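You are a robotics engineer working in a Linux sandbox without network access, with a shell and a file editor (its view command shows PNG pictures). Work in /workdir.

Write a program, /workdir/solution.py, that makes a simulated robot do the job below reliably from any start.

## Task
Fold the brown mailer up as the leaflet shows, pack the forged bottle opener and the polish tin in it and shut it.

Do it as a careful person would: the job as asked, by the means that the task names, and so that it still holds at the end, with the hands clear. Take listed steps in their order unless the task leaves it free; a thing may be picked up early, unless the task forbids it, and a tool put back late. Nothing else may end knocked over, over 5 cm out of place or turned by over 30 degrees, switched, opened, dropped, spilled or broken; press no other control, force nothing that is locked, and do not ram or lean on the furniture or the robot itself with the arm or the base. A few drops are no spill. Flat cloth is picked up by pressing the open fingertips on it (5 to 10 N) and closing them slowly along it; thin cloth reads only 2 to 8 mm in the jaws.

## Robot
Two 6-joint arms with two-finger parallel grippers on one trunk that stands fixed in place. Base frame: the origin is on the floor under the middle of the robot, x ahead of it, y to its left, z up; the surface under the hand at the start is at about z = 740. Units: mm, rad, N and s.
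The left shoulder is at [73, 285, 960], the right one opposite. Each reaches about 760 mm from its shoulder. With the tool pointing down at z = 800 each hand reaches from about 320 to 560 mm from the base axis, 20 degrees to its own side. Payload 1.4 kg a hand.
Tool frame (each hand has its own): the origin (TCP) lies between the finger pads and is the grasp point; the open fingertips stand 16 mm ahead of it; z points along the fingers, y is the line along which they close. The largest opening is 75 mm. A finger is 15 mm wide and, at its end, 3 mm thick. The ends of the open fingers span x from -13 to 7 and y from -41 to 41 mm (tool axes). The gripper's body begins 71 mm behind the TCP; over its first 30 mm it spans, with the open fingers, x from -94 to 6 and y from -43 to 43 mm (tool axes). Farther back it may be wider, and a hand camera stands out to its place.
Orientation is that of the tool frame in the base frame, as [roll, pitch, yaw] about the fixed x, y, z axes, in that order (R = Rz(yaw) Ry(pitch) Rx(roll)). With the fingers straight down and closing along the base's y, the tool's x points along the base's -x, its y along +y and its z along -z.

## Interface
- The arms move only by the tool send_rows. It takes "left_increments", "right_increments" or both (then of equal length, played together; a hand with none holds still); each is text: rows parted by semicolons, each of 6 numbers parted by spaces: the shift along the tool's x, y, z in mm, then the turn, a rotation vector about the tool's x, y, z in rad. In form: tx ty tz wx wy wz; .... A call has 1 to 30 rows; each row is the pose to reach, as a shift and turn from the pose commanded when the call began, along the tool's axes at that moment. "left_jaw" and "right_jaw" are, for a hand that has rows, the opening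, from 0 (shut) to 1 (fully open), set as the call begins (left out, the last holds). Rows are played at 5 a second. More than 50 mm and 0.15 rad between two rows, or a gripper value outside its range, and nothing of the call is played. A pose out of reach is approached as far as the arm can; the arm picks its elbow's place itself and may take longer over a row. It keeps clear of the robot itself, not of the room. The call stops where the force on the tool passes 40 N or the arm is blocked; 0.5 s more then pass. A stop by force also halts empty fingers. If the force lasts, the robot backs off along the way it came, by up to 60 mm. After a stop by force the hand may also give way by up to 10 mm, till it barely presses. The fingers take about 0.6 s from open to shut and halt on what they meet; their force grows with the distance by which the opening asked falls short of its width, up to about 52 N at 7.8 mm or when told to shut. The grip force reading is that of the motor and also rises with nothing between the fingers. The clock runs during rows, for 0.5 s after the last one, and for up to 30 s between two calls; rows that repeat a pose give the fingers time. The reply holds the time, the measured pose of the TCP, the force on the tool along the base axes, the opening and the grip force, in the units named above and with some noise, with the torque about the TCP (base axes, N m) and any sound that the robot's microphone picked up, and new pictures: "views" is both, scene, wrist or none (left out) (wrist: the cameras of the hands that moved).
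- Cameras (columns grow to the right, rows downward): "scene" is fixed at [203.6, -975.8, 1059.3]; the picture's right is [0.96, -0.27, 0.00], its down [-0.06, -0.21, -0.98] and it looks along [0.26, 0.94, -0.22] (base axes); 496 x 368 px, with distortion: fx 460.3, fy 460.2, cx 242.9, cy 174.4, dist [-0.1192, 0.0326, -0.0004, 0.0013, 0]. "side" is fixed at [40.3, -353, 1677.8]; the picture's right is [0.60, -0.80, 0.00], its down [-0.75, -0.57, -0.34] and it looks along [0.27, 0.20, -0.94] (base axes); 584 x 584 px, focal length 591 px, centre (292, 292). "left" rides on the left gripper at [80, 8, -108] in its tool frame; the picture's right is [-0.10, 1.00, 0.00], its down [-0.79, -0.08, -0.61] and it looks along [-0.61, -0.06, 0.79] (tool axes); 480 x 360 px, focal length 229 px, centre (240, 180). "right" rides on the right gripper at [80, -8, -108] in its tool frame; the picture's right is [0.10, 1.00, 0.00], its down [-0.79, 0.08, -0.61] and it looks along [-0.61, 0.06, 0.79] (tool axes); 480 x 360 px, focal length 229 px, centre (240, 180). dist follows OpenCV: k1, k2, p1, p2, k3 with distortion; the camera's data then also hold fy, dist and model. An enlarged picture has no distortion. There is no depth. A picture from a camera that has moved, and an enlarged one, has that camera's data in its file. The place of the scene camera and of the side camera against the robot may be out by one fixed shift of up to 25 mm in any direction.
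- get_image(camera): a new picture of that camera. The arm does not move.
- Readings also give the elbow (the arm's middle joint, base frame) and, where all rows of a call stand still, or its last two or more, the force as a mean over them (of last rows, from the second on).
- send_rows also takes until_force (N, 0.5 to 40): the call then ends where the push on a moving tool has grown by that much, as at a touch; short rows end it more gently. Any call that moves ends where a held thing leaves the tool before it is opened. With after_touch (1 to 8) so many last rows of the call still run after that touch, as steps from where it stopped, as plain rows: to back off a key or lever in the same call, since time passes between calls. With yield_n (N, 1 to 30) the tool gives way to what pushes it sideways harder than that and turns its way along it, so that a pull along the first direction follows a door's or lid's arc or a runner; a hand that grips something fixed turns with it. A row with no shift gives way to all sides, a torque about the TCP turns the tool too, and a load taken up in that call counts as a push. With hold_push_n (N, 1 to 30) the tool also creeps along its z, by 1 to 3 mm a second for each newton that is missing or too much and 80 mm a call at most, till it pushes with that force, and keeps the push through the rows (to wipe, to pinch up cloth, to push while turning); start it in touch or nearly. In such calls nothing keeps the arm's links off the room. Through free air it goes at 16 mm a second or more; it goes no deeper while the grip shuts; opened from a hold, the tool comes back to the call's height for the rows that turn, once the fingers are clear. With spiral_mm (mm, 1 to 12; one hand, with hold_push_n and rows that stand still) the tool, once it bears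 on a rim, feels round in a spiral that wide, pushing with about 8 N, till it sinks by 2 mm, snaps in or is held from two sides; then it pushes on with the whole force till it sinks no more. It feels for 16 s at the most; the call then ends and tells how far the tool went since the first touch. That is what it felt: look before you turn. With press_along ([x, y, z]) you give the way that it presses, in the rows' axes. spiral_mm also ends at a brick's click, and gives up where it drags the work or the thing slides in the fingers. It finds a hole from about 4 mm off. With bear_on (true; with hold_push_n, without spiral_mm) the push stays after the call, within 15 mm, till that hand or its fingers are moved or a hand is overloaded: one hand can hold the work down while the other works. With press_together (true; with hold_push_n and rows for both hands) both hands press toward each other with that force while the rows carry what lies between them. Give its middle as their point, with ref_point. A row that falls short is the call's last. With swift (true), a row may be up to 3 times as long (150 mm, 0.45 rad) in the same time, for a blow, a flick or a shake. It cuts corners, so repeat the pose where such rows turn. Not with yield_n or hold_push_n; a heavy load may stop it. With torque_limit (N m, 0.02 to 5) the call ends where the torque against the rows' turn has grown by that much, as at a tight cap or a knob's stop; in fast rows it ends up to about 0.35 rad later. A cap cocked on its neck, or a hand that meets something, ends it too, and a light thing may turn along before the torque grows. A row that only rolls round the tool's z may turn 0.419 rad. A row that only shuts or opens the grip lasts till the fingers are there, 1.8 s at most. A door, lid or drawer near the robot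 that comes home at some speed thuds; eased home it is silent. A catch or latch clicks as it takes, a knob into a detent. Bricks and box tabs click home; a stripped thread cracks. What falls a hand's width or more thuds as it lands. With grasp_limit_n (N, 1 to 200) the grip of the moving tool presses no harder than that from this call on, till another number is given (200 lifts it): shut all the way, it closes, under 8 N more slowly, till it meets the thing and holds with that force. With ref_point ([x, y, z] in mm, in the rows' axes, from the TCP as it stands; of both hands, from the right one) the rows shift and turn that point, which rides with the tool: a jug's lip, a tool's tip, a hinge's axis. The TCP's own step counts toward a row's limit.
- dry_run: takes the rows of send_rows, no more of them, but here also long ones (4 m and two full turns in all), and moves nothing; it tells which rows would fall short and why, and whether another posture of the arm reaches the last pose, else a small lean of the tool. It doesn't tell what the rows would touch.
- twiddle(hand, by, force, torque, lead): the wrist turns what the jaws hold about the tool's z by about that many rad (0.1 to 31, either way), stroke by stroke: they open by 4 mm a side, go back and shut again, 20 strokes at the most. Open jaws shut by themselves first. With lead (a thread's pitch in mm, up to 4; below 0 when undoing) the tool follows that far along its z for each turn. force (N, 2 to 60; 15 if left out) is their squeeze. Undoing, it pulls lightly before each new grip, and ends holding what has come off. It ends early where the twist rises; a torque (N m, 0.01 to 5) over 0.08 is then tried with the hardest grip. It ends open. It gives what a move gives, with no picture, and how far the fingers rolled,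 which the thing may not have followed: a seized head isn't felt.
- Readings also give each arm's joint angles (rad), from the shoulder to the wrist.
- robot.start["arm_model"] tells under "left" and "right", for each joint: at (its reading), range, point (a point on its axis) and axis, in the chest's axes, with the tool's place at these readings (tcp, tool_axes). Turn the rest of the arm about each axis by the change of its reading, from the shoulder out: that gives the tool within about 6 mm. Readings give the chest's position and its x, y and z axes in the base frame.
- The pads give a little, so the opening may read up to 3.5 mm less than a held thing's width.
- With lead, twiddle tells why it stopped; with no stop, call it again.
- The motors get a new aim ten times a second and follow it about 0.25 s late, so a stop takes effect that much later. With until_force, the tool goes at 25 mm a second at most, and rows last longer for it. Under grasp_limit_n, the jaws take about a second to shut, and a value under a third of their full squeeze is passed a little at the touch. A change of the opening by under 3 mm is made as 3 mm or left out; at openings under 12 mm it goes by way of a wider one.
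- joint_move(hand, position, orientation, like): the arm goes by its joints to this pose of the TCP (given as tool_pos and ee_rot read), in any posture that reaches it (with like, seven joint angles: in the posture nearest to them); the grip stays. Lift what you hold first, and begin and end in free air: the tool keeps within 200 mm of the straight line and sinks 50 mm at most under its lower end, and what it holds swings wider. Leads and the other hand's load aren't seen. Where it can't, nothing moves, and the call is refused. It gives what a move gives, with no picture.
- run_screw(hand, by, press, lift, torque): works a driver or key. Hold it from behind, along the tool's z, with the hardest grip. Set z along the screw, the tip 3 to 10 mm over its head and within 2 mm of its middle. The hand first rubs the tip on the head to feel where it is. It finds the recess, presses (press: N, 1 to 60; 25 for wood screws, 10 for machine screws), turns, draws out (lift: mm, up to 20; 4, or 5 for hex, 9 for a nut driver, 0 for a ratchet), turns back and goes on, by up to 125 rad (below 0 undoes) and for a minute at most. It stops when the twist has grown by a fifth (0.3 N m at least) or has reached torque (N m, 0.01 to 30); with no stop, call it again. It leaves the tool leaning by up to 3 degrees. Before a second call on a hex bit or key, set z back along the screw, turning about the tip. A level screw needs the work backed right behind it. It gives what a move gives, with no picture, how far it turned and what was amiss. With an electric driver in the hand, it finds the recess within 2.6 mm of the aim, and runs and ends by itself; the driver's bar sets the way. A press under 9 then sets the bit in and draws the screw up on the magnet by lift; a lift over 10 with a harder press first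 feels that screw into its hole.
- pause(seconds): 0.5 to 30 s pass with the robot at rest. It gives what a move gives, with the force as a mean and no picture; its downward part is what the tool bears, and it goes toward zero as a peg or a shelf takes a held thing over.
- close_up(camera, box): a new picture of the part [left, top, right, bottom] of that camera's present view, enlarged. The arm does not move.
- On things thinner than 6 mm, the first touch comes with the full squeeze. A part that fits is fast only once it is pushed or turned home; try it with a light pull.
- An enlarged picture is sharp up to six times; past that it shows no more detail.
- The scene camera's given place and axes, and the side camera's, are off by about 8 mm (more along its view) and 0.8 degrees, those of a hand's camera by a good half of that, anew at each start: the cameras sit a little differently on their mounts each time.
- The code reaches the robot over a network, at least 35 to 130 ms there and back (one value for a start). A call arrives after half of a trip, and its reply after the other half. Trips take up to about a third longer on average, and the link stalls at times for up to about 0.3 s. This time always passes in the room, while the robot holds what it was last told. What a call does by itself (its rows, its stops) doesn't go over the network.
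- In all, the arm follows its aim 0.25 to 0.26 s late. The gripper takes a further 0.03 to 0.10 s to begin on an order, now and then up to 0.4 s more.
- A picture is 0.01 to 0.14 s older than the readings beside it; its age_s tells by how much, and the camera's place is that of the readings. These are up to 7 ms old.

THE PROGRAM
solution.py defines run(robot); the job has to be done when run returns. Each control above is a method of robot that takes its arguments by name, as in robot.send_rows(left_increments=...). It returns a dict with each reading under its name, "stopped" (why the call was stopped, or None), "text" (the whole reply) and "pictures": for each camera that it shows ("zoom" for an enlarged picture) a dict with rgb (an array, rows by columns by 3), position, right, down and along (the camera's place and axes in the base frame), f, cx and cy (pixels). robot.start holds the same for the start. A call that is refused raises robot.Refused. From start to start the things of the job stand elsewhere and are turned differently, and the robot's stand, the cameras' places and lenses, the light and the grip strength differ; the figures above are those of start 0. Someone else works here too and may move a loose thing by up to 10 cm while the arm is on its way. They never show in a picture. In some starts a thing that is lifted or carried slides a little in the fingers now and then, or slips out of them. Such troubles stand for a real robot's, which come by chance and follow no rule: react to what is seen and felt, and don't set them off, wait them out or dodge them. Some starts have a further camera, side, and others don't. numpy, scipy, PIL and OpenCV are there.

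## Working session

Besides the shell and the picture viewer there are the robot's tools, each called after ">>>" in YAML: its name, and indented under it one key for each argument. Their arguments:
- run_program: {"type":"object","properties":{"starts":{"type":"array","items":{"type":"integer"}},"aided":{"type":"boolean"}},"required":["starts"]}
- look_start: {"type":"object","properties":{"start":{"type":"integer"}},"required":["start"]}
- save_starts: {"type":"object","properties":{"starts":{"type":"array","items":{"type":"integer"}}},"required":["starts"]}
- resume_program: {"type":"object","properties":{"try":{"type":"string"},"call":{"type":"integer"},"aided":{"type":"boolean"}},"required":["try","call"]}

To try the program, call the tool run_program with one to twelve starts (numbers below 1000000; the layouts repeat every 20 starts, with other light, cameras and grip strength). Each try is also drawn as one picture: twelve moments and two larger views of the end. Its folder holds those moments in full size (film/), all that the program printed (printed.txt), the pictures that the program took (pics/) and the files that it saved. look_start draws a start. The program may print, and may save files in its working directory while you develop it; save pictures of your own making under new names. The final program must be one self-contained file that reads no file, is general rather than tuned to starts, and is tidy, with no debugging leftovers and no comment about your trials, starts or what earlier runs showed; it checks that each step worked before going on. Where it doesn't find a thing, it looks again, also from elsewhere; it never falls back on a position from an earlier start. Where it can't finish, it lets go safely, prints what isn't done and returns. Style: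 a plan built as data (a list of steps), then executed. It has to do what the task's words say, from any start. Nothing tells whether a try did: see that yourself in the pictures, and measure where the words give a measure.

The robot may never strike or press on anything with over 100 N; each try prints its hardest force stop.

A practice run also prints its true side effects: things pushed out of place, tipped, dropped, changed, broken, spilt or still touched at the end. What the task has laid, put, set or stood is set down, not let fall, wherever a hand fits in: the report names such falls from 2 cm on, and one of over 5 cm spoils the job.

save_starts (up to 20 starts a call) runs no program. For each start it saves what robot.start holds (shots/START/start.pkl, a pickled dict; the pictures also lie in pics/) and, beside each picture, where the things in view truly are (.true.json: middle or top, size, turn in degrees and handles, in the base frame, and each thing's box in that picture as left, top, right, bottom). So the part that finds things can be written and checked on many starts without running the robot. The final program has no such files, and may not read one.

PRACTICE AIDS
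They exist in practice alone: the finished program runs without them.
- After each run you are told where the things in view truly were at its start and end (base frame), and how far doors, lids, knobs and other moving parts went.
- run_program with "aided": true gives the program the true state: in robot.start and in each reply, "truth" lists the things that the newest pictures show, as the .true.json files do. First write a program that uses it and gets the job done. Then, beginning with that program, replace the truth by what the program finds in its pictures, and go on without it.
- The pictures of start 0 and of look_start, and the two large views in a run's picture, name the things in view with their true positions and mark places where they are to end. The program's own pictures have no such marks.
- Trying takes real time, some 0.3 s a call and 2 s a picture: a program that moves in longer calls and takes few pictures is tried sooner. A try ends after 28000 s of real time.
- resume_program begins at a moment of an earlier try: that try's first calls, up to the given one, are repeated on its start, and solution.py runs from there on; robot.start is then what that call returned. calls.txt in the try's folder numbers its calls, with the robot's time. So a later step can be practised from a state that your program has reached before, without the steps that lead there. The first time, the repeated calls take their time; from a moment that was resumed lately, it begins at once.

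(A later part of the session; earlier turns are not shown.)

>>> run_program:
  starts: [0,1,3,5,6,7,8,9,11,12,18,19]
  aided: true

```text
start 0: the program ran to its end; ended at 1027 s after 481 calls; force stops 4, the hardest at 47 N; side effects: none; picture: runs/093_start0/film.png
truly, at the start (base frame, mm): brown mailer middle [262.0, -146.0, 741.0], turned -121.0 degrees; forged bottle opener middle [541.0, -354.0, 750.0], turned -134.0 degrees; brown mailer inside top [266.0, -148.0, 743.0], turned -121.0 degrees; polish tin middle [397.0, 161.0, 750.0], turned -173.0 degrees; brown mailer left front ear middle [254.0, -2.0, 741.0], turned to -0.0 degrees (shut 90.0, open 0.0); brown mailer left wall top middle [342.0, -13.0, 741.0], turned to 0.0 degrees (shut 90.0, open 0.0); brown mailer left outer wall middle [326.0, -39.0, 741.0], turned to -0.0 degrees (shut 90.0, open 0.0); brown mailer left inner wall middle [357.0, 12.0, 741.0], turned to 0.0 degrees (shut 90.0, open 0.0); brown mailer front wall middle [191.0, -104.0, 741.0], turned to 0.0 degrees (shut 90.0, open 0.0); brown mailer left back ear middle [394.0, -85.0, 741.0], turned to 0.0 degrees (shut 90.0, open 0.0); brown mailer back wall middle [334.0, -189.0, 741.0], turned to -0.0 degrees (shut 90.0, open 0.0); brown mailer left lid wing middle [459.0, -140.0, 741.0], turned to 0.0 degrees (shut 90.0, open 0.0); brown mailer right inner wall middle [168.0, -305.0, 741.0], turned to 0.0 degrees (shut 90.0, open 0.0); brown mailer right back ear middle [271.0, -291.0, 741.0], turned to 0.0 degrees (shut 90.0, open 0.0); brown mailer right wall top middle [183.0, -279.0, 741.0], turned to 0.0 degrees (shut 90.0, open 0.0); brown mailer lid middle [404.0, -231.0, 741.0], turned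 to -0.0 degrees (shut 90.0, open 0.0)
truly, at the end (base frame, mm): brown mailer middle [385.0, -12.0, 741.0], turned -79.0 degrees; forged bottle opener middle [541.0, -354.0, 750.0], turned -134.0 degrees; brown mailer inside top [388.0, -11.0, 743.0], turned -79.0 degrees; polish tin middle [399.0, 373.0, 750.0], turned -173.0 degrees; brown mailer right front ear middle [363.0, -111.0, 773.0], turned to 95.3 degrees (shut 90.0, open 0.0); brown mailer right inner wall middle [419.0, -185.0, 763.0], turned to 16.9 degrees (shut 90.0, open 0.0); brown mailer left inner wall middle [355.0, 137.0, 772.0], turned to 78.7 degrees (shut 90.0, open 0.0); brown mailer right wall top middle [415.0, -164.0, 744.0], turned to 25.5 degrees (shut 90.0, open 0.0); brown mailer right outer wall middle [409.0, -135.0, 742.0], turned to 0.8 degrees (shut 90.0, open 0.0); brown mailer right back ear middle [458.0, -94.0, 777.0], turned to 92.0 degrees (shut 90.0, open 0.0); brown mailer left wall top middle [354.0, 139.0, 745.0], turned to 20.5 degrees (shut 90.0, open 0.0); brown mailer left lid wing middle [493.0, 118.0, 821.0], turned to 0.7 degrees (shut 90.0, open 0.0); brown mailer left back ear middle [420.0, 95.0, 777.0], turned to 81.9 degrees (shut 90.0, open 0.0); brown mailer right lid wing middle [534.0, -91.0, 821.0], turned to 0.4 degrees (shut 90.0, open 0.0); brown mailer left outer wall middle [360.0, 110.0, 742.0], turned to 2.0 degrees (shut 90.0, open 0.0); brown mailer front wall middle [321.0, -25.0, 766.0], turned to 72.0 degrees (shut 90.0, open 0.0)
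truly, parts that move: brown mailer left front ear turns from 90 (shut) to 0 (open) degrees: -0 at the start, -1.5 to 159.9 on the way, 89.4 at the end; brown mailer left wall top turns from 90 (shut) to 0 (open) degrees: 0 at the start, -0.2 to 69.7 on the way, 20.5 at the end; brown mailer left outer wall turns from 90 (shut) to 0 (open) degrees: -0 at the start, -17.5 to 91.3 on the way, 2 at the end; brown mailer left inner wall turns from 90 (shut) to 0 (open) degrees: 0 at the start, -0.7 to 132.2 on the way, 78.7 at the end; brown mailer front wall turns from 90 (shut) to 0 (open) degrees: 0 at the start, 0 to 135.6 on the way, 72 at the end; brown mailer left back ear turns from 90 (shut) to 0 (open) degrees: 0 at the start, 0 to 152 on the way, 81.9 at the end; brown mailer back wall turns from 90 (shut) to 0 (open) degrees: -0 at the start, -0.4 to 90.8 on the way, 46.4 at the end; brown mailer left lid wing turns from 90 (shut) to 0 (open) degrees: 0 at the start, 0 to 0.7 on the way, 0.7 at the end

start 1: the program ran to its end; ended at 892 s after 447 calls; force stops 0; side effects: none; picture: runs/093_start1/film.png
truly, at the start (base frame, mm): brown mailer middle [429.0, 12.0, 741.0], turned -115.0 degrees; forged bottle opener middle [604.0, -256.0, 750.0], turned 82.0 degrees; brown mailer inside top [433.0, 11.0, 743.0], turned -115.0 degrees; polish tin middle [615.0, 225.0, 750.0], turned -121.0 degrees; brown mailer left front ear middle [405.0, 155.0, 741.0], turned to -0.0 degrees (shut 90.0, open 0.0); brown mailer right inner wall middle [352.0, -155.0, 741.0], turned to 0.0 degrees (shut 90.0, open 0.0); brown mailer left inner wall middle [506.0, 180.0, 741.0], turned to 0.0 degrees (shut 90.0, open 0.0); brown mailer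 left wall top middle [494.0, 153.0, 741.0], turned to 0.0 degrees (shut 90.0, open 0.0); brown mailer right wall top middle [364.0, -128.0, 741.0], turned to 0.0 degrees (shut 90.0, open 0.0); brown mailer left outer wall middle [482.0, 126.0, 741.0], turned to -0.0 degrees (shut 90.0, open 0.0)
truly, at the end (base frame, mm): brown mailer middle [387.0, -21.0, 741.0], turned -88.0 degrees; forged bottle opener middle [604.0, -256.0, 750.0], turned 82.0 degrees; brown mailer inside top [391.0, -21.0, 743.0], turned -88.0 degrees; polish tin middle [615.0, 225.0, 750.0], turned -121.0 degrees; brown mailer left wall top middle [382.0, 111.0, 786.0], turned to 42.7 degrees (shut 90.0, open 0.0); brown mailer right inner wall middle [395.0, -197.0, 762.0], turned to 15.3 degrees (shut 90.0, open 0.0); brown mailer left inner wall middle [383.0, 87.0, 800.0], turned to 63.0 degrees (shut 90.0, open 0.0); brown mailer right front ear middle [356.0, -115.0, 770.0], turned to 94.8 degrees (shut 90.0, open 0.0); brown mailer right wall top middle [394.0, -175.0, 743.0], turned to 26.8 degrees (shut 90.0, open 0.0); brown mailer left outer wall middle [382.0, 94.0, 762.0], turned to 50.8 degrees (shut 90.0, open 0.0); brown mailer left front ear middle [348.0, 73.0, 770.0], turned to 88.1 degrees (shut 90.0, open 0.0); brown mailer right outer wall middle [393.0, -146.0, 742.0], turned to 0.1 degrees (shut 90.0, open 0.0); brown mailer left back ear middle [438.0, 77.0, 777.0], turned to 89.6 degrees (shut 90.0, open 0.0); brown mailer right back ear middle [447.0, -113.0, 777.0], turned to 90.4 degrees (shut 90.0, open 0.0); brown mailer left lid wing middle [513.0, 91.0, 822.0], turned to 0.2 degrees (shut 90.0, open 0.0); brown mailer right lid wing middle [522.0, -121.0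, 822.0], turned to 0.1 degrees (shut 90.0, open 0.0)
truly, parts that move: brown mailer left front ear turns from 90 (shut) to 0 (open) degrees: -0 at the start, -4.6 to 160.2 on the way, 88.1 at the end; brown mailer right inner wall turns from 90 (shut) to 0 (open) degrees: 0 at the start, -0.2 to 38 on the way, 15.3 at the end; brown mailer left inner wall turns from 90 (shut) to 0 (open) degrees: 0 at the start, -0.5 to 114.5 on the way, 63 at the end; brown mailer left wall top turns from 90 (shut) to 0 (open) degrees: 0 at the start, -0.3 to 82.6 on the way, 42.7 at the end; brown mailer right wall top turns from 90 (shut) to 0 (open) degrees: 0 at the start, -0.3 to 58.5 on the way, 26.8 at the end; brown mailer left outer wall turns from 90 (shut) to 0 (open) degrees: -0 at the start, -0.2 to 90.5 on the way, 50.8 at the end; brown mailer right outer wall turns from 90 (shut) to 0 (open) degrees: -0 at the start, -0.2 to 6.9 on the way, 0.1 at the end; brown mailer right front ear turns from 90 (shut) to 0 (open) degrees: -0 at the start, -4.6 to 159.9 on the way, 94.8 at the end

start 3: the program ran to its end; ended at 867 s after 439 calls; force stops 1, the hardest at 45 N; side effects: none; picture: runs/093_start3/film.png
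truly, at the start (base frame, mm): brown mailer middle [386.0, -96.0, 741.0], turned -91.0 degrees; forged bottle opener middle [577.0, -291.0, 750.0], turned 169.0 degrees; brown mailer inside top [390.0, -97.0, 743.0], turned -91.0 degrees; polish tin middle [527.0, 222.0, 750.0], turned 143.0 degrees; brown mailer right inner wall middle [382.0, -281.0, 741.0], turned to 0.0 degrees (shut 90.0, open 0.0); brown mailer right wall top middle [383.0, -251.0, 741.0], turned to 0.0 degrees (shut 90.0, open 0.0); brown mailer right front ear middle [302.0, -215.0, 741.0], turned to -0.0 degrees (shut 90.0, open 0.0); brown mailer right outer wall middle [384.0, -221.0, 741.0], turned to -0.0 degrees (shut 90.0, open 0.0); brown mailer left inner wall middle [389.0, 88.0, 741.0], turned to 0.0 degrees (shut 90.0, open 0.0)
truly, at the end (base frame, mm): brown mailer middle [387.0, -7.0, 741.0], turned -88.0 degrees; forged bottle opener middle [577.0, -291.0, 750.0], turned 169.0 degrees; brown mailer inside top [391.0, -7.0, 743.0], turned -88.0 degrees; polish tin middle [527.0, 222.0, 750.0], turned 143.0 degrees; brown mailer left wall top middle [384.0, 124.0, 786.0], turned to 40.7 degrees (shut 90.0, open 0.0); brown mailer right inner wall middle [392.0, -184.0, 763.0], turned to 14.7 degrees (shut 90.0, open 0.0); brown mailer left inner wall middle [384.0, 100.0, 800.0], turned to 65.1 degrees (shut 90.0, open 0.0); brown mailer right wall top middle [391.0, -162.0, 743.0], turned to 28.8 degrees (shut 90.0, open 0.0); brown mailer right front ear middle [354.0, -101.0, 770.0], turned to 94.6 degrees (shut 90.0, open 0.0); brown mailer left outer wall middle [384.0, 108.0, 762.0], turned to 50.9 degrees (shut 90.0, open 0.0); brown mailer left front ear middle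 [349.0, 88.0, 770.0], turned to 87.6 degrees (shut 90.0, open 0.0); brown mailer right outer wall middle [391.0, -132.0, 742.0], turned to 0.1 degrees (shut 90.0, open 0.0); brown mailer left back ear middle [440.0, 89.0, 777.0], turned to 89.6 degrees (shut 90.0, open 0.0); brown mailer right back ear middle [445.0, -100.0, 777.0], turned to 91.1 degrees (shut 90.0, open 0.0); brown mailer left lid wing middle [515.0, 102.0, 822.0], turned to 0.1 degrees (shut 90.0, open 0.0); brown mailer right lid wing middle [520.0, -110.0, 822.0], turned to 0.2 degrees (shut 90.0, open 0.0)
truly, parts that move: brown mailer right inner wall turns from 90 (shut) to 0 (open) degrees: 0 at the start, -0.1 to 36.7 on the way, 14.7 at the end; brown mailer right wall top turns from 90 (shut) to 0 (open) degrees: 0 at the start, -0.3 to 62.6 on the way, 28.8 at the end; brown mailer right front ear turns from 90 (shut) to 0 (open) degrees: -0 at the start, -5 to 159.9 on the way, 94.6 at the end; brown mailer right outer wall turns from 90 (shut) to 0 (open) degrees: -0 at the start, -0.2 to 4.1 on the way, 0.1 at the end; brown mailer left inner wall turns from 90 (shut) to 0 (open) degrees: 0 at the start, -0.6 to 113.4 on the way, 65.1 at the end; brown mailer front wall turns from 90 (shut) to 0 (open) degrees: 0 at the start, 0 to 138.2 on the way, 82.5 at the end; brown mailer right back ear turns from 90 (shut) to 0 (open) degrees: 0 at the start, 0 to 157.6 on the way, 91.1 at the end; brown mailer left wall top turns from 90 (shut) to 0 (open) degrees: 0 at the start, -0.3 to 76.9 on the way, 40.7 at the end

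start 5: the program ran to its end; ended at 916 s after 437 calls; force stops 4, the hardest at 51 N; side effects: none; picture: runs/093_start5/film.png
truly, at the start (base frame, mm): brown mailer middle [343.0, 93.0, 741.0], turned -121.0 degrees; forged bottle opener middle [511.0, -217.0, 750.0], turned -103.0 degrees; brown mailer inside top [346.0, 91.0, 743.0], turned -121.0 degrees; polish tin middle [476.0, 359.0, 750.0], turned 33.0 degrees; brown mailer left front ear middle [333.0, 238.0, 741.0], turned to -0.0 degrees (shut 90.0, open 0.0); brown mailer right inner wall middle [249.0, -65.0, 741.0], turned to 0.0 degrees (shut 90.0, open 0.0); brown mailer left inner wall middle [437.0, 251.0, 741.0], turned to 0.0 degrees (shut 90.0, open 0.0); brown mailer right lid wing middle [431.0, -83.0, 741.0], turned to 0.0 degrees (shut 90.0, open 0.0); brown mailer right back ear middle [352.0, -52.0, 741.0], turned to 0.0 degrees (shut 90.0, open 0.0); brown mailer left wall top middle [422.0, 226.0, 741.0], turned to 0.0 degrees (shut 90.0, open 0.0); brown mailer right wall top middle [263.0, -40.0, 741.0], turned to 0.0 degrees (shut 90.0, open 0.0)
truly, at the end (base frame, mm): brown mailer middle [380.0, -10.0, 741.0], turned -91.0 degrees; forged bottle opener middle [391.0, -373.0, 750.0], turned -105.0 degrees; brown mailer inside top [384.0, -10.0, 743.0], turned -91.0 degrees; polish tin middle [476.0, 359.0, 750.0], turned 33.0 degrees; brown mailer right lid wing middle [440.0, -117.0, 851.0], turned to 0.1 degrees (shut 90.0, open 0.0); brown mailer left lid wing middle [445.0, 95.0, 851.0], turned to 0.2 degrees (shut 90.0, open 0.0); brown mailer right inner wall middle [378.0, -122.0, 809.0], turned to 21.3 degrees (shut 90.0, open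 0.0); brown mailer right wall top middle [377.0, -140.0, 786.0], turned to 57.2 degrees (shut 90.0, open 0.0); brown mailer left wall top middle [382.0, 85.0, 794.0], turned to 92.3 degrees (shut 90.0, open 0.0); brown mailer right outer wall middle [378.0, -125.0, 762.0], turned to 51.6 degrees (shut 90.0, open 0.0); brown mailer left outer wall middle [382.0, 89.0, 768.0], turned to 89.5 degrees (shut 90.0, open 0.0); brown mailer left front ear middle [350.0, 86.0, 767.0], turned to 89.5 degrees (shut 90.0, open 0.0); brown mailer left inner wall middle [382.0, 82.0, 768.0], turned to 87.0 degrees (shut 90.0, open 0.0); brown mailer right back ear middle [411.0, -105.0, 768.0], turned to 91.2 degrees (shut 90.0, open 0.0); brown mailer left back ear middle [415.0, 85.0, 768.0], turned to 89.5 degrees (shut 90.0, open 0.0); brown mailer tuck flap middle [447.0, -11.0, 927.0], turned to -0.0 degrees (shut 90.0, open 0.0)
truly, parts that move: brown mailer left front ear turns from 90 (shut) to 0 (open) degrees: -0 at the start, -5.5 to 160.9 on the way, 89.5 at the end; brown mailer right inner wall turns from 90 (shut) to 0 (open) degrees: 0 at the start, -0.6 to 47.1 on the way, 21.3 at the end; brown mailer left inner wall turns from 90 (shut) to 0 (open) degrees: 0 at the start, -0.2 to 112.1 on the way, 87 at the end; brown mailer right lid wing turns from 90 (shut) to 0 (open) degrees: 0 at the start, 0 to 0.2 on the way, 0.1 at the end; brown mailer right back ear turns from 90 (shut) to 0 (open) degrees: 0 at the start, 0 to 153.5 on the way, 91.2 at the end; brown mailer left wall top turns from 90 (shut) to 0 (open) degrees: 0 at the start, -0.3 to 93.9 on the way, 92.3 at the end; brown mailer right wall top turns from 90 (shut) to 0 (open) degrees: 0 at the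 start, -0.2 to 99.3 on the way, 57.2 at the end; brown mailer front wall turns from 90 (shut) to 0 (open) degrees: 0 at the start, 0 to 138.5 on the way, 88.8 at the end

start 6: the program ran to its end; ended at 101 s after 44 calls; force stops 0; side effects: none; picture: runs/093_start6/film.png
truly, at the start (base frame, mm): brown mailer middle [508.0, 122.0, 741.0], turned 79.0 degrees; forged bottle opener middle [523.0, -261.0, 750.0], turned -133.0 degrees; brown mailer inside top [504.0, 123.0, 743.0], turned 79.0 degrees; polish tin middle [617.0, 431.0, 750.0], turned -136.0 degrees; brown mailer right lid wing middle [366.0, 258.0, 741.0], turned to 0.0 degrees (shut 90.0, open 0.0); brown mailer right back ear middle [451.0, 255.0, 741.0], turned to 0.0 degrees (shut 90.0, open 0.0); brown mailer right inner wall middle [544.0, 303.0, 741.0], turned to 0.0 degrees (shut 90.0, open 0.0); brown mailer right wall top middle [538.0, 274.0, 741.0], turned to 0.0 degrees (shut 90.0, open 0.0)
truly, at the end (base frame, mm): brown mailer middle [508.0, 122.0, 741.0], turned 79.0 degrees; forged bottle opener middle [523.0, -261.0, 750.0], turned -133.0 degrees; brown mailer inside top [504.0, 123.0, 743.0], turned 79.0 degrees; polish tin middle [617.0, 431.0, 750.0], turned -136.0 degrees; brown mailer right lid wing middle [366.0, 258.0, 741.0], turned to 0.0 degrees (shut 90.0, open 0.0); brown mailer right back ear middle [451.0, 255.0, 741.0], turned to 0.0 degrees (shut 90.0, open 0.0); brown mailer left inner wall middle [473.0, -58.0, 741.0], turned to 0.0 degrees (shut 90.0, open 0.0); brown mailer lid middle [347.0, 154.0, 741.0], turned to -0.0 degrees (shut 90.0, open 0.0); brown mailer tuck flap middle [271.0, 169.0, 741.0], turned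 to -0.0 degrees (shut 90.0, open 0.0); brown mailer right wall top middle [538.0, 274.0, 741.0], turned to 0.0 degrees (shut 90.0, open 0.0); brown mailer left wall top middle [479.0, -30.0, 741.0], turned to 0.0 degrees (shut 90.0, open 0.0); brown mailer right inner wall middle [544.0, 303.0, 741.0], turned to 0.0 degrees (shut 90.0, open 0.0); brown mailer right outer wall middle [532.0, 245.0, 741.0], turned to -0.0 degrees (shut 90.0, open 0.0); brown mailer back wall middle [427.0, 138.0, 741.0], turned to -0.0 degrees (shut 90.0, open 0.0); brown mailer left back ear middle [405.0, 21.0, 741.0], turned to 0.0 degrees (shut 90.0, open 0.0); brown mailer left outer wall middle [484.0, 0.0, 741.0], turned to -0.0 degrees (shut 90.0, open 0.0)
truly, parts that move: brown mailer right lid wing turns from 90 (shut) to 0 (open) degrees: 0 at the start, 0 to 0 on the way, 0 at the end; brown mailer right back ear turns from 90 (shut) to 0 (open) degrees: 0 at the start, 0 to 0 on the way, 0 at the end; brown mailer right inner wall turns from 90 (shut) to 0 (open) degrees: 0 at the start, 0 to 0 on the way, 0 at the end; brown mailer right wall top turns from 90 (shut) to 0 (open) degrees: 0 at the start, 0 to 0 on the way, 0 at the end; brown mailer tuck flap turns from 90 (shut) to 0 (open) degrees: -0 at the start, -0 to -0 on the way, -0 at the end; brown mailer lid turns from 90 (shut) to 0 (open) degrees: -0 at the start, -0 to -0 on the way, -0 at the end; brown mailer back wall turns from 90 (shut) to 0 (open) degrees: -0 at the start, -0 to -0 on the way, -0 at the end; brown mailer left lid wing turns from 90 (shut) to 0 (open) degrees: 0 at the start, 0 to 0 on the way, 0 at the end

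start 7: the program ran to its end; ended at 1176 s after 578 calls; force stops 1, the hardest at 44 N; side effects: none; picture: runs/093_start7/film.png
truly, at the start (base frame, mm): brown mailer middle [357.0, -27.0, 741.0], turned -95.0 degrees; forged bottle opener middle [454.0, -224.0, 750.0], turned -110.0 degrees; brown mailer inside top [361.0, -28.0, 743.0], turned -95.0 degrees; polish tin middle [462.0, 273.0, 750.0], turned 103.0 degrees; brown mailer right inner wall middle [340.0, -210.0, 741.0], turned to 0.0 degrees (shut 90.0, open 0.0); brown mailer right wall top middle [343.0, -181.0, 741.0], turned to 0.0 degrees (shut 90.0, open 0.0); brown mailer left inner wall middle [375.0, 156.0, 741.0], turned to 0.0 degrees (shut 90.0, open 0.0); brown mailer right outer wall middle [345.0, -152.0, 741.0], turned to -0.0 degrees (shut 90.0, open 0.0); brown mailer right front ear middle [265.0, -139.0, 741.0], turned to -0.0 degrees (shut 90.0, open 0.0); brown mailer right back ear middle [427.0, -154.0, 741.0], turned to 0.0 degrees (shut 90.0, open 0.0); brown mailer left wall top middle [372.0, 127.0, 741.0], turned to 0.0 degrees (shut 90.0, open 0.0)
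truly, at the end (base frame, mm): brown mailer middle [378.0, -10.0, 741.0], turned -90.0 degrees; forged bottle opener middle [394.0, -12.0, 753.0], turned -89.0 degrees; brown mailer inside top [382.0, -10.0, 743.0], turned -90.0 degrees; polish tin middle [354.0, -7.0, 753.0], turned 83.0 degrees; brown mailer right wall top middle [378.0, -105.0, 794.0], turned to 92.4 degrees (shut 90.0, open 0.0); brown mailer left wall top middle [378.0, 85.0, 795.0], turned to 87.2 degrees (shut 90.0, open 0.0); brown mailer right front ear middle [345.0, -105.0, 767.0], turned to 89.5 degrees (shut 90.0, open 0.0); brown mailer left front ear middle [346.0, 85.0, 767.0], turned to 89.5 degrees (shut 90.0, open 0.0); brown mailer right outer wall middle [378.0, -108.0, 768.0], turned to 89.5 degrees (shut 90.0, open 0.0); brown mailer left outer wall middle [378.0, 89.0, 768.0], turned to 89.5 degrees (shut 90.0, open 0.0); brown mailer left lid wing middle [378.0, 78.0, 773.0], turned to 88.8 degrees (shut 90.0, open 0.0); brown mailer right lid wing middle [377.0, -96.0, 773.0], turned to 93.2 degrees (shut 90.0, open 0.0); brown mailer right inner wall middle [378.0, -101.0, 768.0], turned to 86.9 degrees (shut 90.0, open 0.0); brown mailer left inner wall middle [378.0, 82.0, 769.0], turned to 92.0 degrees (shut 90.0, open 0.0); brown mailer left back ear middle [409.0, 85.0, 766.0], turned to 89.5 degrees (shut 90.0, open 0.0); brown mailer right back ear middle [409.0, -105.0, 766.0], turned to 89.5 degrees (shut 90.0, open 0.0)
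truly, parts that move: brown mailer right inner wall turns from 90 (shut) to 0 (open) degrees: 0 at the start, 0 to 109.5 on the way, 86.9 at the end; brown mailer right wall top turns from 90 (shut) to 0 (open) degrees: 0 at the start, -0.3 to 98.2 on the way, 92.4 at the end; brown mailer left inner wall turns from 90 (shut) to 0 (open) degrees: 0 at the start, -0.6 to 111.1 on the way, 92 at the end; brown mailer right outer wall turns from 90 (shut) to 0 (open) degrees: -0 at the start, -0.1 to 91.5 on the way, 89.5 at the end; brown mailer right front ear turns from 90 (shut) to 0 (open) degrees: -0 at the start, -4.9 to 159.8 on the way, 89.5 at the end; brown mailer right back ear turns from 90 (shut) to 0 (open) degrees: 0 at the start, 0 to 157.7 on the way, 89.5 at the end; brown mailer left wall top turns from 90 (shut) to 0 (open) degrees: 0 at the start, -0.2 to 88.6 on the way, 87.2 at the end; brown mailer left front ear turns from 90 (shut) to 0 (open) degrees: -0 at the start, -4.9 to 159.6 on the way, 89.5 at the end

start 8: the program ran to its end; ended at 945 s after 475 calls; force stops 1, the hardest at 40 N; side effects: none; picture: runs/093_start8/film.png
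truly, at the start (base frame, mm): brown mailer middle [374.0, 99.0, 741.0], turned -58.0 degrees; forged bottle opener middle [540.0, -219.0, 750.0], turned 145.0 degrees; brown mailer inside top [378.0, 101.0, 743.0], turned -58.0 degrees; polish tin middle [710.0, 210.0, 750.0], turned 165.0 degrees; brown mailer left outer wall middle [307.0, 204.0, 741.0], turned to -0.0 degrees (shut 90.0, open 0.0); brown mailer left wall top middle [291.0, 229.0, 741.0], turned to 0.0 degrees (shut 90.0, open 0.0); brown mailer left back ear middle [379.0, 243.0, 741.0], turned to 0.0 degrees (shut 90.0, open 0.0); brown mailer left inner wall middle [276.0, 254.0, 741.0], turned to 0.0 degrees (shut 90.0, open 0.0); brown mailer left front ear middle [241.0, 156.0, 741.0], turned to -0.0 degrees (shut 90.0, open 0.0); brown mailer back wall middle [445.0, 143.0, 741.0], turned to -0.0 degrees (shut 90.0, open 0.0); brown mailer left lid wing middle [457.0, 277.0, 741.0], turned to 0.0 degrees (shut 90.0, open 0.0); brown mailer front wall middle [305.0, 54.0, 741.0], turned to 0.0 degrees (shut 90.0, open 0.0); brown mailer lid middle [513.0, 187.0, 741.0], turned to -0.0 degrees (shut 90.0, open 0.0); brown mailer right outer wall middle [441.0, -7.0, 741.0], turned to -0.0 degrees (shut 90.0, open 0.0); brown mailer right back ear middle [507.0, 41.0, 741.0], turned to 0.0 degrees (shut 90.0, open 0.0); brown mailer tuck flap middle [579.0, 228.0, 741.0], turned to -0.0 degrees (shut 90.0, open 0.0)
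truly, at the end (base frame, mm): brown mailer middle [392.0, 0.0, 741.0], turned -90.0 degrees; forged bottle opener middle [391.0, -374.0, 750.0], turned 149.0 degrees; brown mailer inside top [396.0, 0.0, 743.0], turned -90.0 degrees; polish tin middle [383.0, 423.0, 750.0], turned -154.0 degrees; brown mailer left wall top middle [392.0, 131.0, 786.0], turned to 35.3 degrees (shut 90.0, open 0.0); brown mailer right inner wall middle [392.0, -173.0, 766.0], turned to 24.6 degrees (shut 90.0, open 0.0); brown mailer left inner wall middle [392.0, 108.0, 800.0], turned to 70.0 degrees (shut 90.0, open 0.0); brown mailer right wall top middle [392.0, -155.0, 743.0], turned to 29.2 degrees (shut 90.0, open 0.0); brown mailer left front ear middle [357.0, 96.0, 770.0], turned to 87.8 degrees (shut 90.0, open 0.0); brown mailer right front ear middle [356.0, -93.0, 770.0], turned to 95.1 degrees (shut 90.0, open 0.0); brown mailer left outer wall middle [392.0, 115.0, 762.0], turned to 51.1 degrees (shut 90.0, open 0.0); brown mailer right outer wall middle [392.0, -125.0, 742.0], turned to 0.1 degrees (shut 90.0, open 0.0); brown mailer right back ear middle [448.0, -95.0, 777.0], turned to 90.9 degrees (shut 90.0, open 0.0); brown mailer left back ear middle [449.0, 95.0, 777.0], turned to 89.6 degrees (shut 90.0, open 0.0); brown mailer right lid wing middle [525.0, -107.0, 819.0], turned to 0.1 degrees (shut 90.0, open 0.0); brown mailer left lid wing middle [525.0, 106.0, 819.0], turned to 0.2 degrees (shut 90.0, open 0.0)
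truly, parts that move: brown mailer left outer wall turns from 90 (shut) to 0 (open) degrees: -0 at the start, -0.2 to 90.7 on the way, 51.1 at the end; brown mailer left wall top turns from 90 (shut) to 0 (open) degrees: 0 at the start, -0.2 to 70.9 on the way, 35.3 at the end; brown mailer left back ear turns from 90 (shut) to 0 (open) degrees: 0 at the start, 0 to 155.6 on the way, 89.6 at the end; brown mailer left inner wall turns from 90 (shut) to 0 (open) degrees: 0 at the start, -0.1 to 120.2 on the way, 70 at the end; brown mailer left front ear turns from 90 (shut) to 0 (open) degrees: -0 at the start, -5.3 to 160.2 on the way, 87.8 at the end; brown mailer back wall turns from 90 (shut) to 0 (open) degrees: -0 at the start, -0.2 to 90.1 on the way, 45.3 at the end; brown mailer left lid wing turns from 90 (shut) to 0 (open) degrees: 0 at the start, 0 to 0.3 on the way, 0.2 at the end; brown mailer front wall turns from 90 (shut) to 0 (open) degrees: 0 at the start, 0 to 138.4 on the way, 81.9 at the end

start 9: the program ran to its end; ended at 849 s after 427 calls; force stops 2, the hardest at 49 N; side effects: none; picture: runs/093_start9/film.png
truly, at the start (base frame, mm): brown mailer middle [349.0, 1.0, 741.0], turned -55.0 degrees; forged bottle opener middle [564.0, -407.0, 750.0], turned -67.0 degrees; brown mailer inside top [353.0, 3.0, 743.0], turned -55.0 degrees; polish tin middle [275.0, 334.0, 750.0], turned 74.0 degrees; brown mailer right front ear middle [351.0, -144.0, 741.0], turned to -0.0 degrees (shut 90.0, open 0.0); brown mailer left outer wall middle [278.0, 103.0, 741.0], turned to -0.0 degrees (shut 90.0, open 0.0); brown mailer left wall top middle [261.0, 128.0, 741.0], turned to 0.0 degrees (shut 90.0, open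 0.0); brown mailer left front ear middle [214.0, 52.0, 741.0], turned to -0.0 degrees (shut 90.0, open 0.0); brown mailer left inner wall middle [244.0, 152.0, 741.0], turned to 0.0 degrees (shut 90.0, open 0.0); brown mailer front wall middle [281.0, -47.0, 741.0], turned to 0.0 degrees (shut 90.0, open 0.0); brown mailer left back ear middle [348.0, 145.0, 741.0], turned to 0.0 degrees (shut 90.0, open 0.0); brown mailer right outer wall middle [421.0, -102.0, 741.0], turned to -0.0 degrees (shut 90.0, open 0.0); brown mailer right wall top middle [438.0, -127.0, 741.0], turned to 0.0 degrees (shut 90.0, open 0.0); brown mailer right inner wall middle [454.0, -151.0, 741.0], turned to 0.0 degrees (shut 90.0, open 0.0); brown mailer back wall middle [418.0, 48.0, 741.0], turned to -0.0 degrees (shut 90.0, open 0.0); brown mailer left lid wing middle [425.0, 182.0, 741.0], turned to 0.0 degrees (shut 90.0, open 0.0)
truly, at the end (base frame, mm): brown mailer middle [388.0, -7.0, 741.0], turned -90.0 degrees; forged bottle opener middle [390.0, -378.0, 750.0], turned -68.0 degrees; brown mailer inside top [392.0, -7.0, 743.0], turned -90.0 degrees; polish tin middle [275.0, 334.0, 750.0], turned 74.0 degrees; brown mailer left wall top middle [388.0, 124.0, 786.0], turned to 38.5 degrees (shut 90.0, open 0.0); brown mailer right inner wall middle [388.0, -183.0, 763.0], turned to 15.9 degrees (shut 90.0, open 0.0); brown mailer left inner wall middle [388.0, 100.0, 800.0], turned to 67.5 degrees (shut 90.0, open 0.0); brown mailer right wall top middle [388.0, -162.0, 743.0], turned to 28.1 degrees (shut 90.0, open 0.0); brown mailer right front ear middle [352.0, -101.0, 770.0], turned to 94.3 degrees (shut 90.0, open 0.0); brown mailer left front ear middle [352.0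, 88.0, 770.0], turned to 87.5 degrees (shut 90.0, open 0.0); brown mailer left outer wall middle [388.0, 108.0, 762.0], turned to 51.2 degrees (shut 90.0, open 0.0); brown mailer right outer wall middle [388.0, -132.0, 742.0], turned to 0.2 degrees (shut 90.0, open 0.0); brown mailer right back ear middle [443.0, -102.0, 777.0], turned to 90.1 degrees (shut 90.0, open 0.0); brown mailer left back ear middle [443.0, 88.0, 777.0], turned to 89.6 degrees (shut 90.0, open 0.0); brown mailer right lid wing middle [517.0, -114.0, 823.0], turned to 0.1 degrees (shut 90.0, open 0.0); brown mailer left lid wing middle [518.0, 99.0, 822.0], turned to -1.2 degrees (shut 90.0, open 0.0)
truly, parts that move: brown mailer right front ear turns from 90 (shut) to 0 (open) degrees: -0 at the start, -5.2 to 159.6 on the way, 94.3 at the end; brown mailer left outer wall turns from 90 (shut) to 0 (open) degrees: -0 at the start, -0.2 to 91.3 on the way, 51.2 at the end; brown mailer left wall top turns from 90 (shut) to 0 (open) degrees: 0 at the start, 0 to 74.7 on the way, 38.5 at the end; brown mailer left front ear turns from 90 (shut) to 0 (open) degrees: -0 at the start, -5.2 to 160.3 on the way, 87.5 at the end; brown mailer left inner wall turns from 90 (shut) to 0 (open) degrees: 0 at the start, -0.6 to 116.9 on the way, 67.5 at the end; brown mailer front wall turns from 90 (shut) to 0 (open) degrees: 0 at the start, 0 to 138.4 on the way, 82.2 at the end; brown mailer left back ear turns from 90 (shut) to 0 (open) degrees: 0 at the start, -0.1 to 155.3 on the way, 89.6 at the end; brown mailer right outer wall turns from 90 (shut) to 0 (open) degrees: -0 at the start, -0.2 to 3.4 on the way, 0.2 at the end

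start 11: the program ran to its end; ended at 161 s after 83 calls; force stops 0; side effects: none; picture: runs/093_start11/film.png
truly, at the start (base frame, mm): brown mailer middle [401.0, 85.0, 741.0], turned 75.0 degrees; forged bottle opener middle [366.0, -226.0, 750.0], turned 132.0 degrees; brown mailer inside top [397.0, 86.0, 743.0], turned 75.0 degrees; polish tin middle [342.0, 327.0, 750.0], turned 123.0 degrees; brown mailer left back ear middle [291.0, -10.0, 741.0], turned to 0.0 degrees (shut 90.0, open 0.0); brown mailer left lid wing middle [213.0, 25.0, 741.0], turned to 0.0 degrees (shut 90.0, open 0.0); brown mailer left wall top middle [361.0, -64.0, 741.0], turned to 0.0 degrees (shut 90.0, open 0.0); brown mailer left outer wall middle [369.0, -36.0, 741.0], turned to -0.0 degrees (shut 90.0, open 0.0); brown mailer left inner wall middle [354.0, -93.0, 741.0], turned to 0.0 degrees (shut 90.0, open 0.0); brown mailer back wall middle [320.0, 107.0, 741.0], turned to -0.0 degrees (shut 90.0, open 0.0); brown mailer lid middle [242.0, 127.0, 741.0], turned to -0.0 degrees (shut 90.0, open 0.0); brown mailer left front ear middle [449.0, -51.0, 741.0], turned to -0.0 degrees (shut 90.0, open 0.0); brown mailer tuck flap middle [167.0, 147.0, 741.0], turned to -0.0 degrees (shut 90.0, open 0.0); brown mailer front wall middle [481.0, 64.0, 741.0], turned to 0.0 degrees (shut 90.0, open 0.0); brown mailer right lid wing middle [268.0, 230.0, 741.0], turned to 0.0 degrees (shut 90.0, open 0.0); brown mailer right back ear middle [352.0, 222.0, 741.0], turned to 0.0 degrees (shut 90.0, open 0.0)
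truly, at the end (base frame, mm): brown mailer middle [401.0, 85.0, 741.0], turned 75.0 degrees; forged bottle opener middle [379.0, -375.0, 750.0], turned 134.0 degrees; brown mailer inside top [397.0, 86.0, 743.0], turned 75.0 degrees; polish tin middle [379.0, 375.0, 750.0], turned 123.0 degrees; brown mailer left inner wall middle [354.0, -93.0, 741.0], turned to 0.0 degrees (shut 90.0, open 0.0); brown mailer left wall top middle [361.0, -64.0, 741.0], turned to 0.0 degrees (shut 90.0, open 0.0); brown mailer right back ear middle [352.0, 222.0, 741.0], turned to 0.0 degrees (shut 90.0, open 0.0); brown mailer right lid wing middle [268.0, 230.0, 741.0], turned to 0.0 degrees (shut 90.0, open 0.0); brown mailer right inner wall middle [448.0, 263.0, 741.0], turned to 0.0 degrees (shut 90.0, open 0.0); brown mailer left outer wall middle [369.0, -36.0, 741.0], turned to -0.0 degrees (shut 90.0, open 0.0); brown mailer right wall top middle [440.0, 235.0, 741.0], turned to 0.0 degrees (shut 90.0, open 0.0); brown mailer right outer wall middle [433.0, 206.0, 741.0], turned to -0.0 degrees (shut 90.0, open 0.0); brown mailer left front ear middle [449.0, -51.0, 741.0], turned to -0.0 degrees (shut 90.0, open 0.0); brown mailer left back ear middle [291.0, -10.0, 741.0], turned to 0.0 degrees (shut 90.0, open 0.0); brown mailer back wall middle [320.0, 107.0, 741.0], turned to -0.0 degrees (shut 90.0, open 0.0); brown mailer right front ear middle [510.0, 180.0, 741.0], turned to -0.0 degrees (shut 90.0, open 0.0)
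truly, parts that move: brown mailer left back ear turns from 90 (shut) to 0 (open) degrees: 0 at the start, 0 to 0 on the way, 0 at the end; brown mailer left lid wing turns from 90 (shut) to 0 (open) degrees: 0 at the start, 0 to 0 on the way, 0 at the end; brown mailer left wall top turns from 90 (shut) to 0 (open) degrees: 0 at the start, 0 to 0 on the way, 0 at the end; brown mailer left outer wall turns from 90 (shut) to 0 (open) degrees: -0 at the start, -0 to -0 on the way, -0 at the end; brown mailer left inner wall turns from 90 (shut) to 0 (open) degrees: 0 at the start, 0 to 0 on the way, 0 at the end; brown mailer back wall turns from 90 (shut) to 0 (open) degrees: -0 at the start, -0 to -0 on the way, -0 at the end; brown mailer lid turns from 90 (shut) to 0 (open) degrees: -0 at the start, -0 to -0 on the way, -0 at the end; brown mailer left front ear turns from 90 (shut) to 0 (open) degrees: -0 at the start, -0 to -0 on the way, -0 at the end

start 12: the program ran to its end; ended at 937 s after 468 calls; force stops 1, the hardest at 49 N; side effects: none; picture: runs/093_start12/film.png
truly, at the start (base frame, mm): brown mailer middle [346.0, -82.0, 741.0], turned -125.0 degrees; forged bottle opener middle [357.0, -339.0, 750.0], turned 31.0 degrees; brown mailer inside top [349.0, -84.0, 743.0], turned -125.0 degrees; polish tin middle [316.0, 227.0, 750.0], turned 65.0 degrees; brown mailer right back ear middle [345.0, -227.0, 741.0], turned to 0.0 degrees (shut 90.0, open 0.0); brown mailer right lid wing middle [422.0, -263.0, 741.0], turned to 0.0 degrees (shut 90.0, open 0.0); brown mailer right inner wall middle [241.0, -233.0, 741.0], turned to 0.0 degrees (shut 90.0, open 0.0); brown mailer right wall top middle [258.0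, -209.0, 741.0], turned to 0.0 degrees (shut 90.0, open 0.0); brown mailer right outer wall middle [275.0, -184.0, 741.0], turned to -0.0 degrees (shut 90.0, open 0.0); brown mailer front wall middle [278.0, -35.0, 741.0], turned to 0.0 degrees (shut 90.0, open 0.0); brown mailer left front ear middle [347.0, 63.0, 741.0], turned to -0.0 degrees (shut 90.0, open 0.0); brown mailer back wall middle [414.0, -129.0, 741.0], turned to -0.0 degrees (shut 90.0, open 0.0); brown mailer lid middle [481.0, -175.0, 741.0], turned to -0.0 degrees (shut 90.0, open 0.0); brown mailer right front ear middle [211.0, -134.0, 741.0], turned to -0.0 degrees (shut 90.0, open 0.0); brown mailer left outer wall middle [417.0, 21.0, 741.0], turned to -0.0 degrees (shut 90.0, open 0.0); brown mailer left wall top middle [434.0, 46.0, 741.0], turned to 0.0 degrees (shut 90.0, open 0.0)
truly, at the end (base frame, mm): brown mailer middle [388.0, -1.0, 741.0], turned -90.0 degrees; forged bottle opener middle [396.0, -424.0, 750.0], turned 31.0 degrees; brown mailer inside top [392.0, -1.0, 743.0], turned -90.0 degrees; polish tin middle [387.0, 373.0, 750.0], turned 65.0 degrees; brown mailer left wall top middle [388.0, 130.0, 786.0], turned to 37.2 degrees (shut 90.0, open 0.0); brown mailer left inner wall middle [388.0, 107.0, 800.0], turned to 68.7 degrees (shut 90.0, open 0.0); brown mailer right inner wall middle [389.0, -177.0, 763.0], turned to 16.3 degrees (shut 90.0, open 0.0); brown mailer left front ear middle [353.0, 94.0, 770.0], turned to 87.9 degrees (shut 90.0, open 0.0); brown mailer right wall top middle [389.0, -156.0, 743.0], turned to 28.3 degrees (shut 90.0, open 0.0); brown mailer left outer wall middle [388.0, 114.0, 762.0], turned to 50.9 degrees (shut 90.0, open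 0.0); brown mailer right front ear middle [353.0, -94.0, 770.0], turned to 94.5 degrees (shut 90.0, open 0.0); brown mailer right outer wall middle [389.0, -126.0, 742.0], turned to 0.1 degrees (shut 90.0, open 0.0); brown mailer left back ear middle [444.0, 94.0, 777.0], turned to 89.6 degrees (shut 90.0, open 0.0); brown mailer right back ear middle [444.0, -96.0, 777.0], turned to 89.8 degrees (shut 90.0, open 0.0); brown mailer left lid wing middle [520.0, 105.0, 821.0], turned to 0.1 degrees (shut 90.0, open 0.0); brown mailer right lid wing middle [520.0, -107.0, 821.0], turned to 0.1 degrees (shut 90.0, open 0.0)
truly, parts that move: brown mailer right back ear turns from 90 (shut) to 0 (open) degrees: 0 at the start, -0.1 to 155 on the way, 89.8 at the end; brown mailer right lid wing turns from 90 (shut) to 0 (open) degrees: 0 at the start, 0 to 0.2 on the way, 0.1 at the end; brown mailer right inner wall turns from 90 (shut) to 0 (open) degrees: 0 at the start, -0.5 to 39.3 on the way, 16.3 at the end; brown mailer right wall top turns from 90 (shut) to 0 (open) degrees: 0 at the start, 0 to 60.8 on the way, 28.3 at the end; brown mailer right outer wall turns from 90 (shut) to 0 (open) degrees: -0 at the start, -0.1 to 3.8 on the way, 0.1 at the end; brown mailer front wall turns from 90 (shut) to 0 (open) degrees: 0 at the start, 0 to 137.6 on the way, 82.3 at the end; brown mailer left front ear turns from 90 (shut) to 0 (open) degrees: -0 at the start, -4 to 160.1 on the way, 87.9 at the end; brown mailer back wall turns from 90 (shut) to 0 (open) degrees: -0 at the start, -0 to 91.1 on the way, 46.6 at the end

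start 18: the program ran to its end; ended at 366 s after 170 calls; force stops 0; side effects: none; picture: runs/093_start18/film.png
truly, at the start (base frame, mm): brown mailer middle [315.0, 104.0, 741.0], turned -107.0 degrees; forged bottle opener middle [204.0, -232.0, 750.0], turned -86.0 degrees; brown mailer inside top [319.0, 103.0, 743.0], turned -107.0 degrees; polish tin middle [509.0, 340.0, 750.0], turned -7.0 degrees; brown mailer right back ear middle [359.0, -34.0, 741.0], turned to 0.0 degrees (shut 90.0, open 0.0); brown mailer right inner wall middle [262.0, -72.0, 741.0], turned to 0.0 degrees (shut 90.0, open 0.0); brown mailer right wall top middle [270.0, -44.0, 741.0], turned to 0.0 degrees (shut 90.0, open 0.0); brown mailer right outer wall middle [279.0, -16.0, 741.0], turned to -0.0 degrees (shut 90.0, open 0.0); brown mailer right lid wing middle [443.0, -46.0, 741.0], turned to 0.0 degrees (shut 90.0, open 0.0); brown mailer right front ear middle [202.0, 13.0, 741.0], turned to -0.0 degrees (shut 90.0, open 0.0); brown mailer back wall middle [395.0, 80.0, 741.0], turned to -0.0 degrees (shut 90.0, open 0.0); brown mailer lid middle [473.0, 56.0, 741.0], turned to -0.0 degrees (shut 90.0, open 0.0); brown mailer front wall middle [236.0, 128.0, 741.0], turned to 0.0 degrees (shut 90.0, open 0.0); brown mailer tuck flap middle [547.0, 34.0, 741.0], turned to -0.0 degrees (shut 90.0, open 0.0); brown mailer left back ear middle [428.0, 195.0, 741.0], turned to 0.0 degrees (shut 90.0, open 0.0); brown mailer left lid wing middle [505.0, 158.0, 741.0], turned to 0.0 degrees (shut 90.0, open 0.0)
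truly, at the end (base frame, mm): brown mailer middle [315.0, 109.0, 742.0], turned -107.0 degrees; forged bottle opener middle [400.0, -376.0, 750.0], turned -46.0 degrees; brown mailer inside top [319.0, 108.0, 743.0], turned -107.0 degrees; polish tin middle [509.0, 340.0, 750.0], turned -7.0 degrees; brown mailer right inner wall middle [262.0, -64.0, 753.0], turned to 25.1 degrees (shut 90.0, open 0.0); brown mailer left inner wall middle [366.0, 277.0, 764.0], turned to 15.4 degrees (shut 90.0, open 0.0); brown mailer left front ear middle [272.0, 248.0, 742.0], turned to 0.3 degrees (shut 90.0, open 0.0); brown mailer left wall top middle [360.0, 257.0, 743.0], turned to 30.7 degrees (shut 90.0, open 0.0); brown mailer right wall top middle [270.0, -39.0, 742.0], turned to 0.9 degrees (shut 90.0, open 0.0); brown mailer left outer wall middle [352.0, 229.0, 742.0], turned to 0.1 degrees (shut 90.0, open 0.0); brown mailer right outer wall middle [278.0, -10.0, 742.0], turned to -0.0 degrees (shut 90.0, open 0.0); brown mailer right back ear middle [358.0, -29.0, 742.0], turned to 0.3 degrees (shut 90.0, open 0.0); brown mailer right front ear middle [202.0, 19.0, 742.0], turned to 0.0 degrees (shut 90.0, open 0.0); brown mailer front wall middle [236.0, 134.0, 742.0], turned to 0.1 degrees (shut 90.0, open 0.0); brown mailer left back ear middle [428.0, 200.0, 742.0], turned to 0.3 degrees (shut 90.0, open 0.0); brown mailer right lid wing middle [442.0, -41.0, 742.0], turned to 0.1 degrees (shut 90.0, open 0.0)
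truly, parts that move: brown mailer right back ear turns from 90 (shut) to 0 (open) degrees: 0 at the start, 0 to 0.4 on the way, 0.3 at the end; brown mailer right inner wall turns from 90 (shut) to 0 (open) degrees: 0 at the start, -0.6 to 57.2 on the way, 25.1 at the end; brown mailer right wall top turns from 90 (shut) to 0 (open) degrees: 0 at the start, 0 to 14.9 on the way, 0.9 at the end; brown mailer right outer wall turns from 90 (shut) to 0 (open) degrees: -0 at the start, -0.2 to 0.4 on the way, -0 at the end; brown mailer right lid wing turns from 90 (shut) to 0 (open) degrees: 0 at the start, 0 to 0.1 on the way, 0.1 at the end; brown mailer right front ear turns from 90 (shut) to 0 (open) degrees: -0 at the start, -0 to -0 on the way, 0 at the end; brown mailer back wall turns from 90 (shut) to 0 (open) degrees: -0 at the start, -0.3 to 0.4 on the way, 0 at the end; brown mailer lid turns from 90 (shut) to 0 (open) degrees: -0 at the start, -0 to 0.4 on the way, 0 at the end

start 19: the program ran to its end; ended at 831 s after 388 calls; force stops 4, the hardest at 50 N; side effects: none; picture: runs/093_start19/film.png
truly, at the start (base frame, mm): brown mailer middle [286.0, -60.0, 741.0], turned -116.0 degrees; forged bottle opener middle [241.0, -283.0, 750.0], turned 164.0 degrees; brown mailer inside top [289.0, -61.0, 743.0], turned -116.0 degrees; polish tin middle [398.0, 396.0, 750.0], turned 135.0 degrees; brown mailer left inner wall middle [366.0, 106.0, 741.0], turned to 0.0 degrees (shut 90.0, open 0.0); brown mailer right back ear middle [307.0, -203.0, 741.0], turned to 0.0 degrees (shut 90.0, open 0.0); brown mailer back wall middle [360.0, -96.0, 741.0], turned to -0.0 degrees (shut 90.0, open 0.0); brown mailer right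 lid wing middle [388.0, -227.0, 741.0], turned to 0.0 degrees (shut 90.0, open 0.0); brown mailer lid middle [434.0, -131.0, 741.0], turned to -0.0 degrees (shut 90.0, open 0.0); brown mailer left wall top middle [353.0, 80.0, 741.0], turned to 0.0 degrees (shut 90.0, open 0.0); brown mailer left outer wall middle [340.0, 53.0, 741.0], turned to 0.0 degrees (shut 90.0, open 0.0); brown mailer left front ear middle [264.0, 84.0, 741.0], turned to -0.0 degrees (shut 90.0, open 0.0); brown mailer right outer wall middle [231.0, -172.0, 741.0], turned to -0.0 degrees (shut 90.0, open 0.0); brown mailer tuck flap middle [504.0, -165.0, 741.0], turned to -0.0 degrees (shut 90.0, open 0.0); brown mailer right wall top middle [218.0, -199.0, 741.0], turned to 0.0 degrees (shut 90.0, open 0.0); brown mailer left back ear middle [411.0, 13.0, 741.0], turned to 0.0 degrees (shut 90.0, open 0.0)
truly, at the end (base frame, mm): brown mailer middle [391.0, -11.0, 741.0], turned -90.0 degrees; forged bottle opener middle [391.0, -372.0, 750.0], turned 162.0 degrees; brown mailer inside top [395.0, -11.0, 743.0], turned -90.0 degrees; polish tin middle [398.0, 396.0, 750.0], turned 135.0 degrees; brown mailer left inner wall middle [391.0, 103.0, 810.0], turned to 10.6 degrees (shut 90.0, open 0.0); brown mailer left wall top middle [391.0, 120.0, 786.0], turned to 64.9 degrees (shut 90.0, open 0.0); brown mailer right front ear middle [356.0, -103.0, 770.0], turned to 94.7 degrees (shut 90.0, open 0.0); brown mailer left front ear middle [356.0, 82.0, 770.0], turned to 95.3 degrees (shut 90.0, open 0.0); brown mailer right inner wall middle [392.0, -187.0, 762.0], turned to 17.2 degrees (shut 90.0, open 0.0); brown mailer left outer wall middle [391.0, 105.0, 762.0], turned to 50.7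 degrees (shut 90.0, open 0.0); brown mailer right wall top middle [392.0, -165.0, 743.0], turned to 25.7 degrees (shut 90.0, open 0.0); brown mailer right outer wall middle [392.0, -136.0, 742.0], turned to 0.1 degrees (shut 90.0, open 0.0); brown mailer right back ear middle [447.0, -106.0, 777.0], turned to 89.4 degrees (shut 90.0, open 0.0); brown mailer front wall middle [331.0, -11.0, 767.0], turned to 81.9 degrees (shut 90.0, open 0.0); brown mailer left back ear middle [447.0, 84.0, 777.0], turned to 91.1 degrees (shut 90.0, open 0.0); brown mailer right lid wing middle [523.0, -117.0, 821.0], turned to 0.2 degrees (shut 90.0, open 0.0)
truly, parts that move: brown mailer left inner wall turns from 90 (shut) to 0 (open) degrees: 0 at the start, -4.8 to 42.9 on the way, 10.6 at the end; brown mailer right back ear turns from 90 (shut) to 0 (open) degrees: 0 at the start, -0.1 to 154.3 on the way, 89.4 at the end; brown mailer back wall turns from 90 (shut) to 0 (open) degrees: -0 at the start, -0 to 90.3 on the way, 46.6 at the end; brown mailer right lid wing turns from 90 (shut) to 0 (open) degrees: 0 at the start, 0 to 0.3 on the way, 0.2 at the end; brown mailer lid turns from 90 (shut) to 0 (open) degrees: -0 at the start, -1.3 to 8.4 on the way, -0.6 at the end; brown mailer left wall top turns from 90 (shut) to 0 (open) degrees: 0 at the start, -0.2 to 113 on the way, 64.9 at the end; brown mailer left outer wall turns from 90 (shut) to 0 (open) degrees: 0 at the start, -0.1 to 91.4 on the way, 50.7 at the end; brown mailer left front ear turns from 90 (shut) to 0 (open) degrees: -0 at the start, -3.2 to 160.1 on the way, 95.3 at the end
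```

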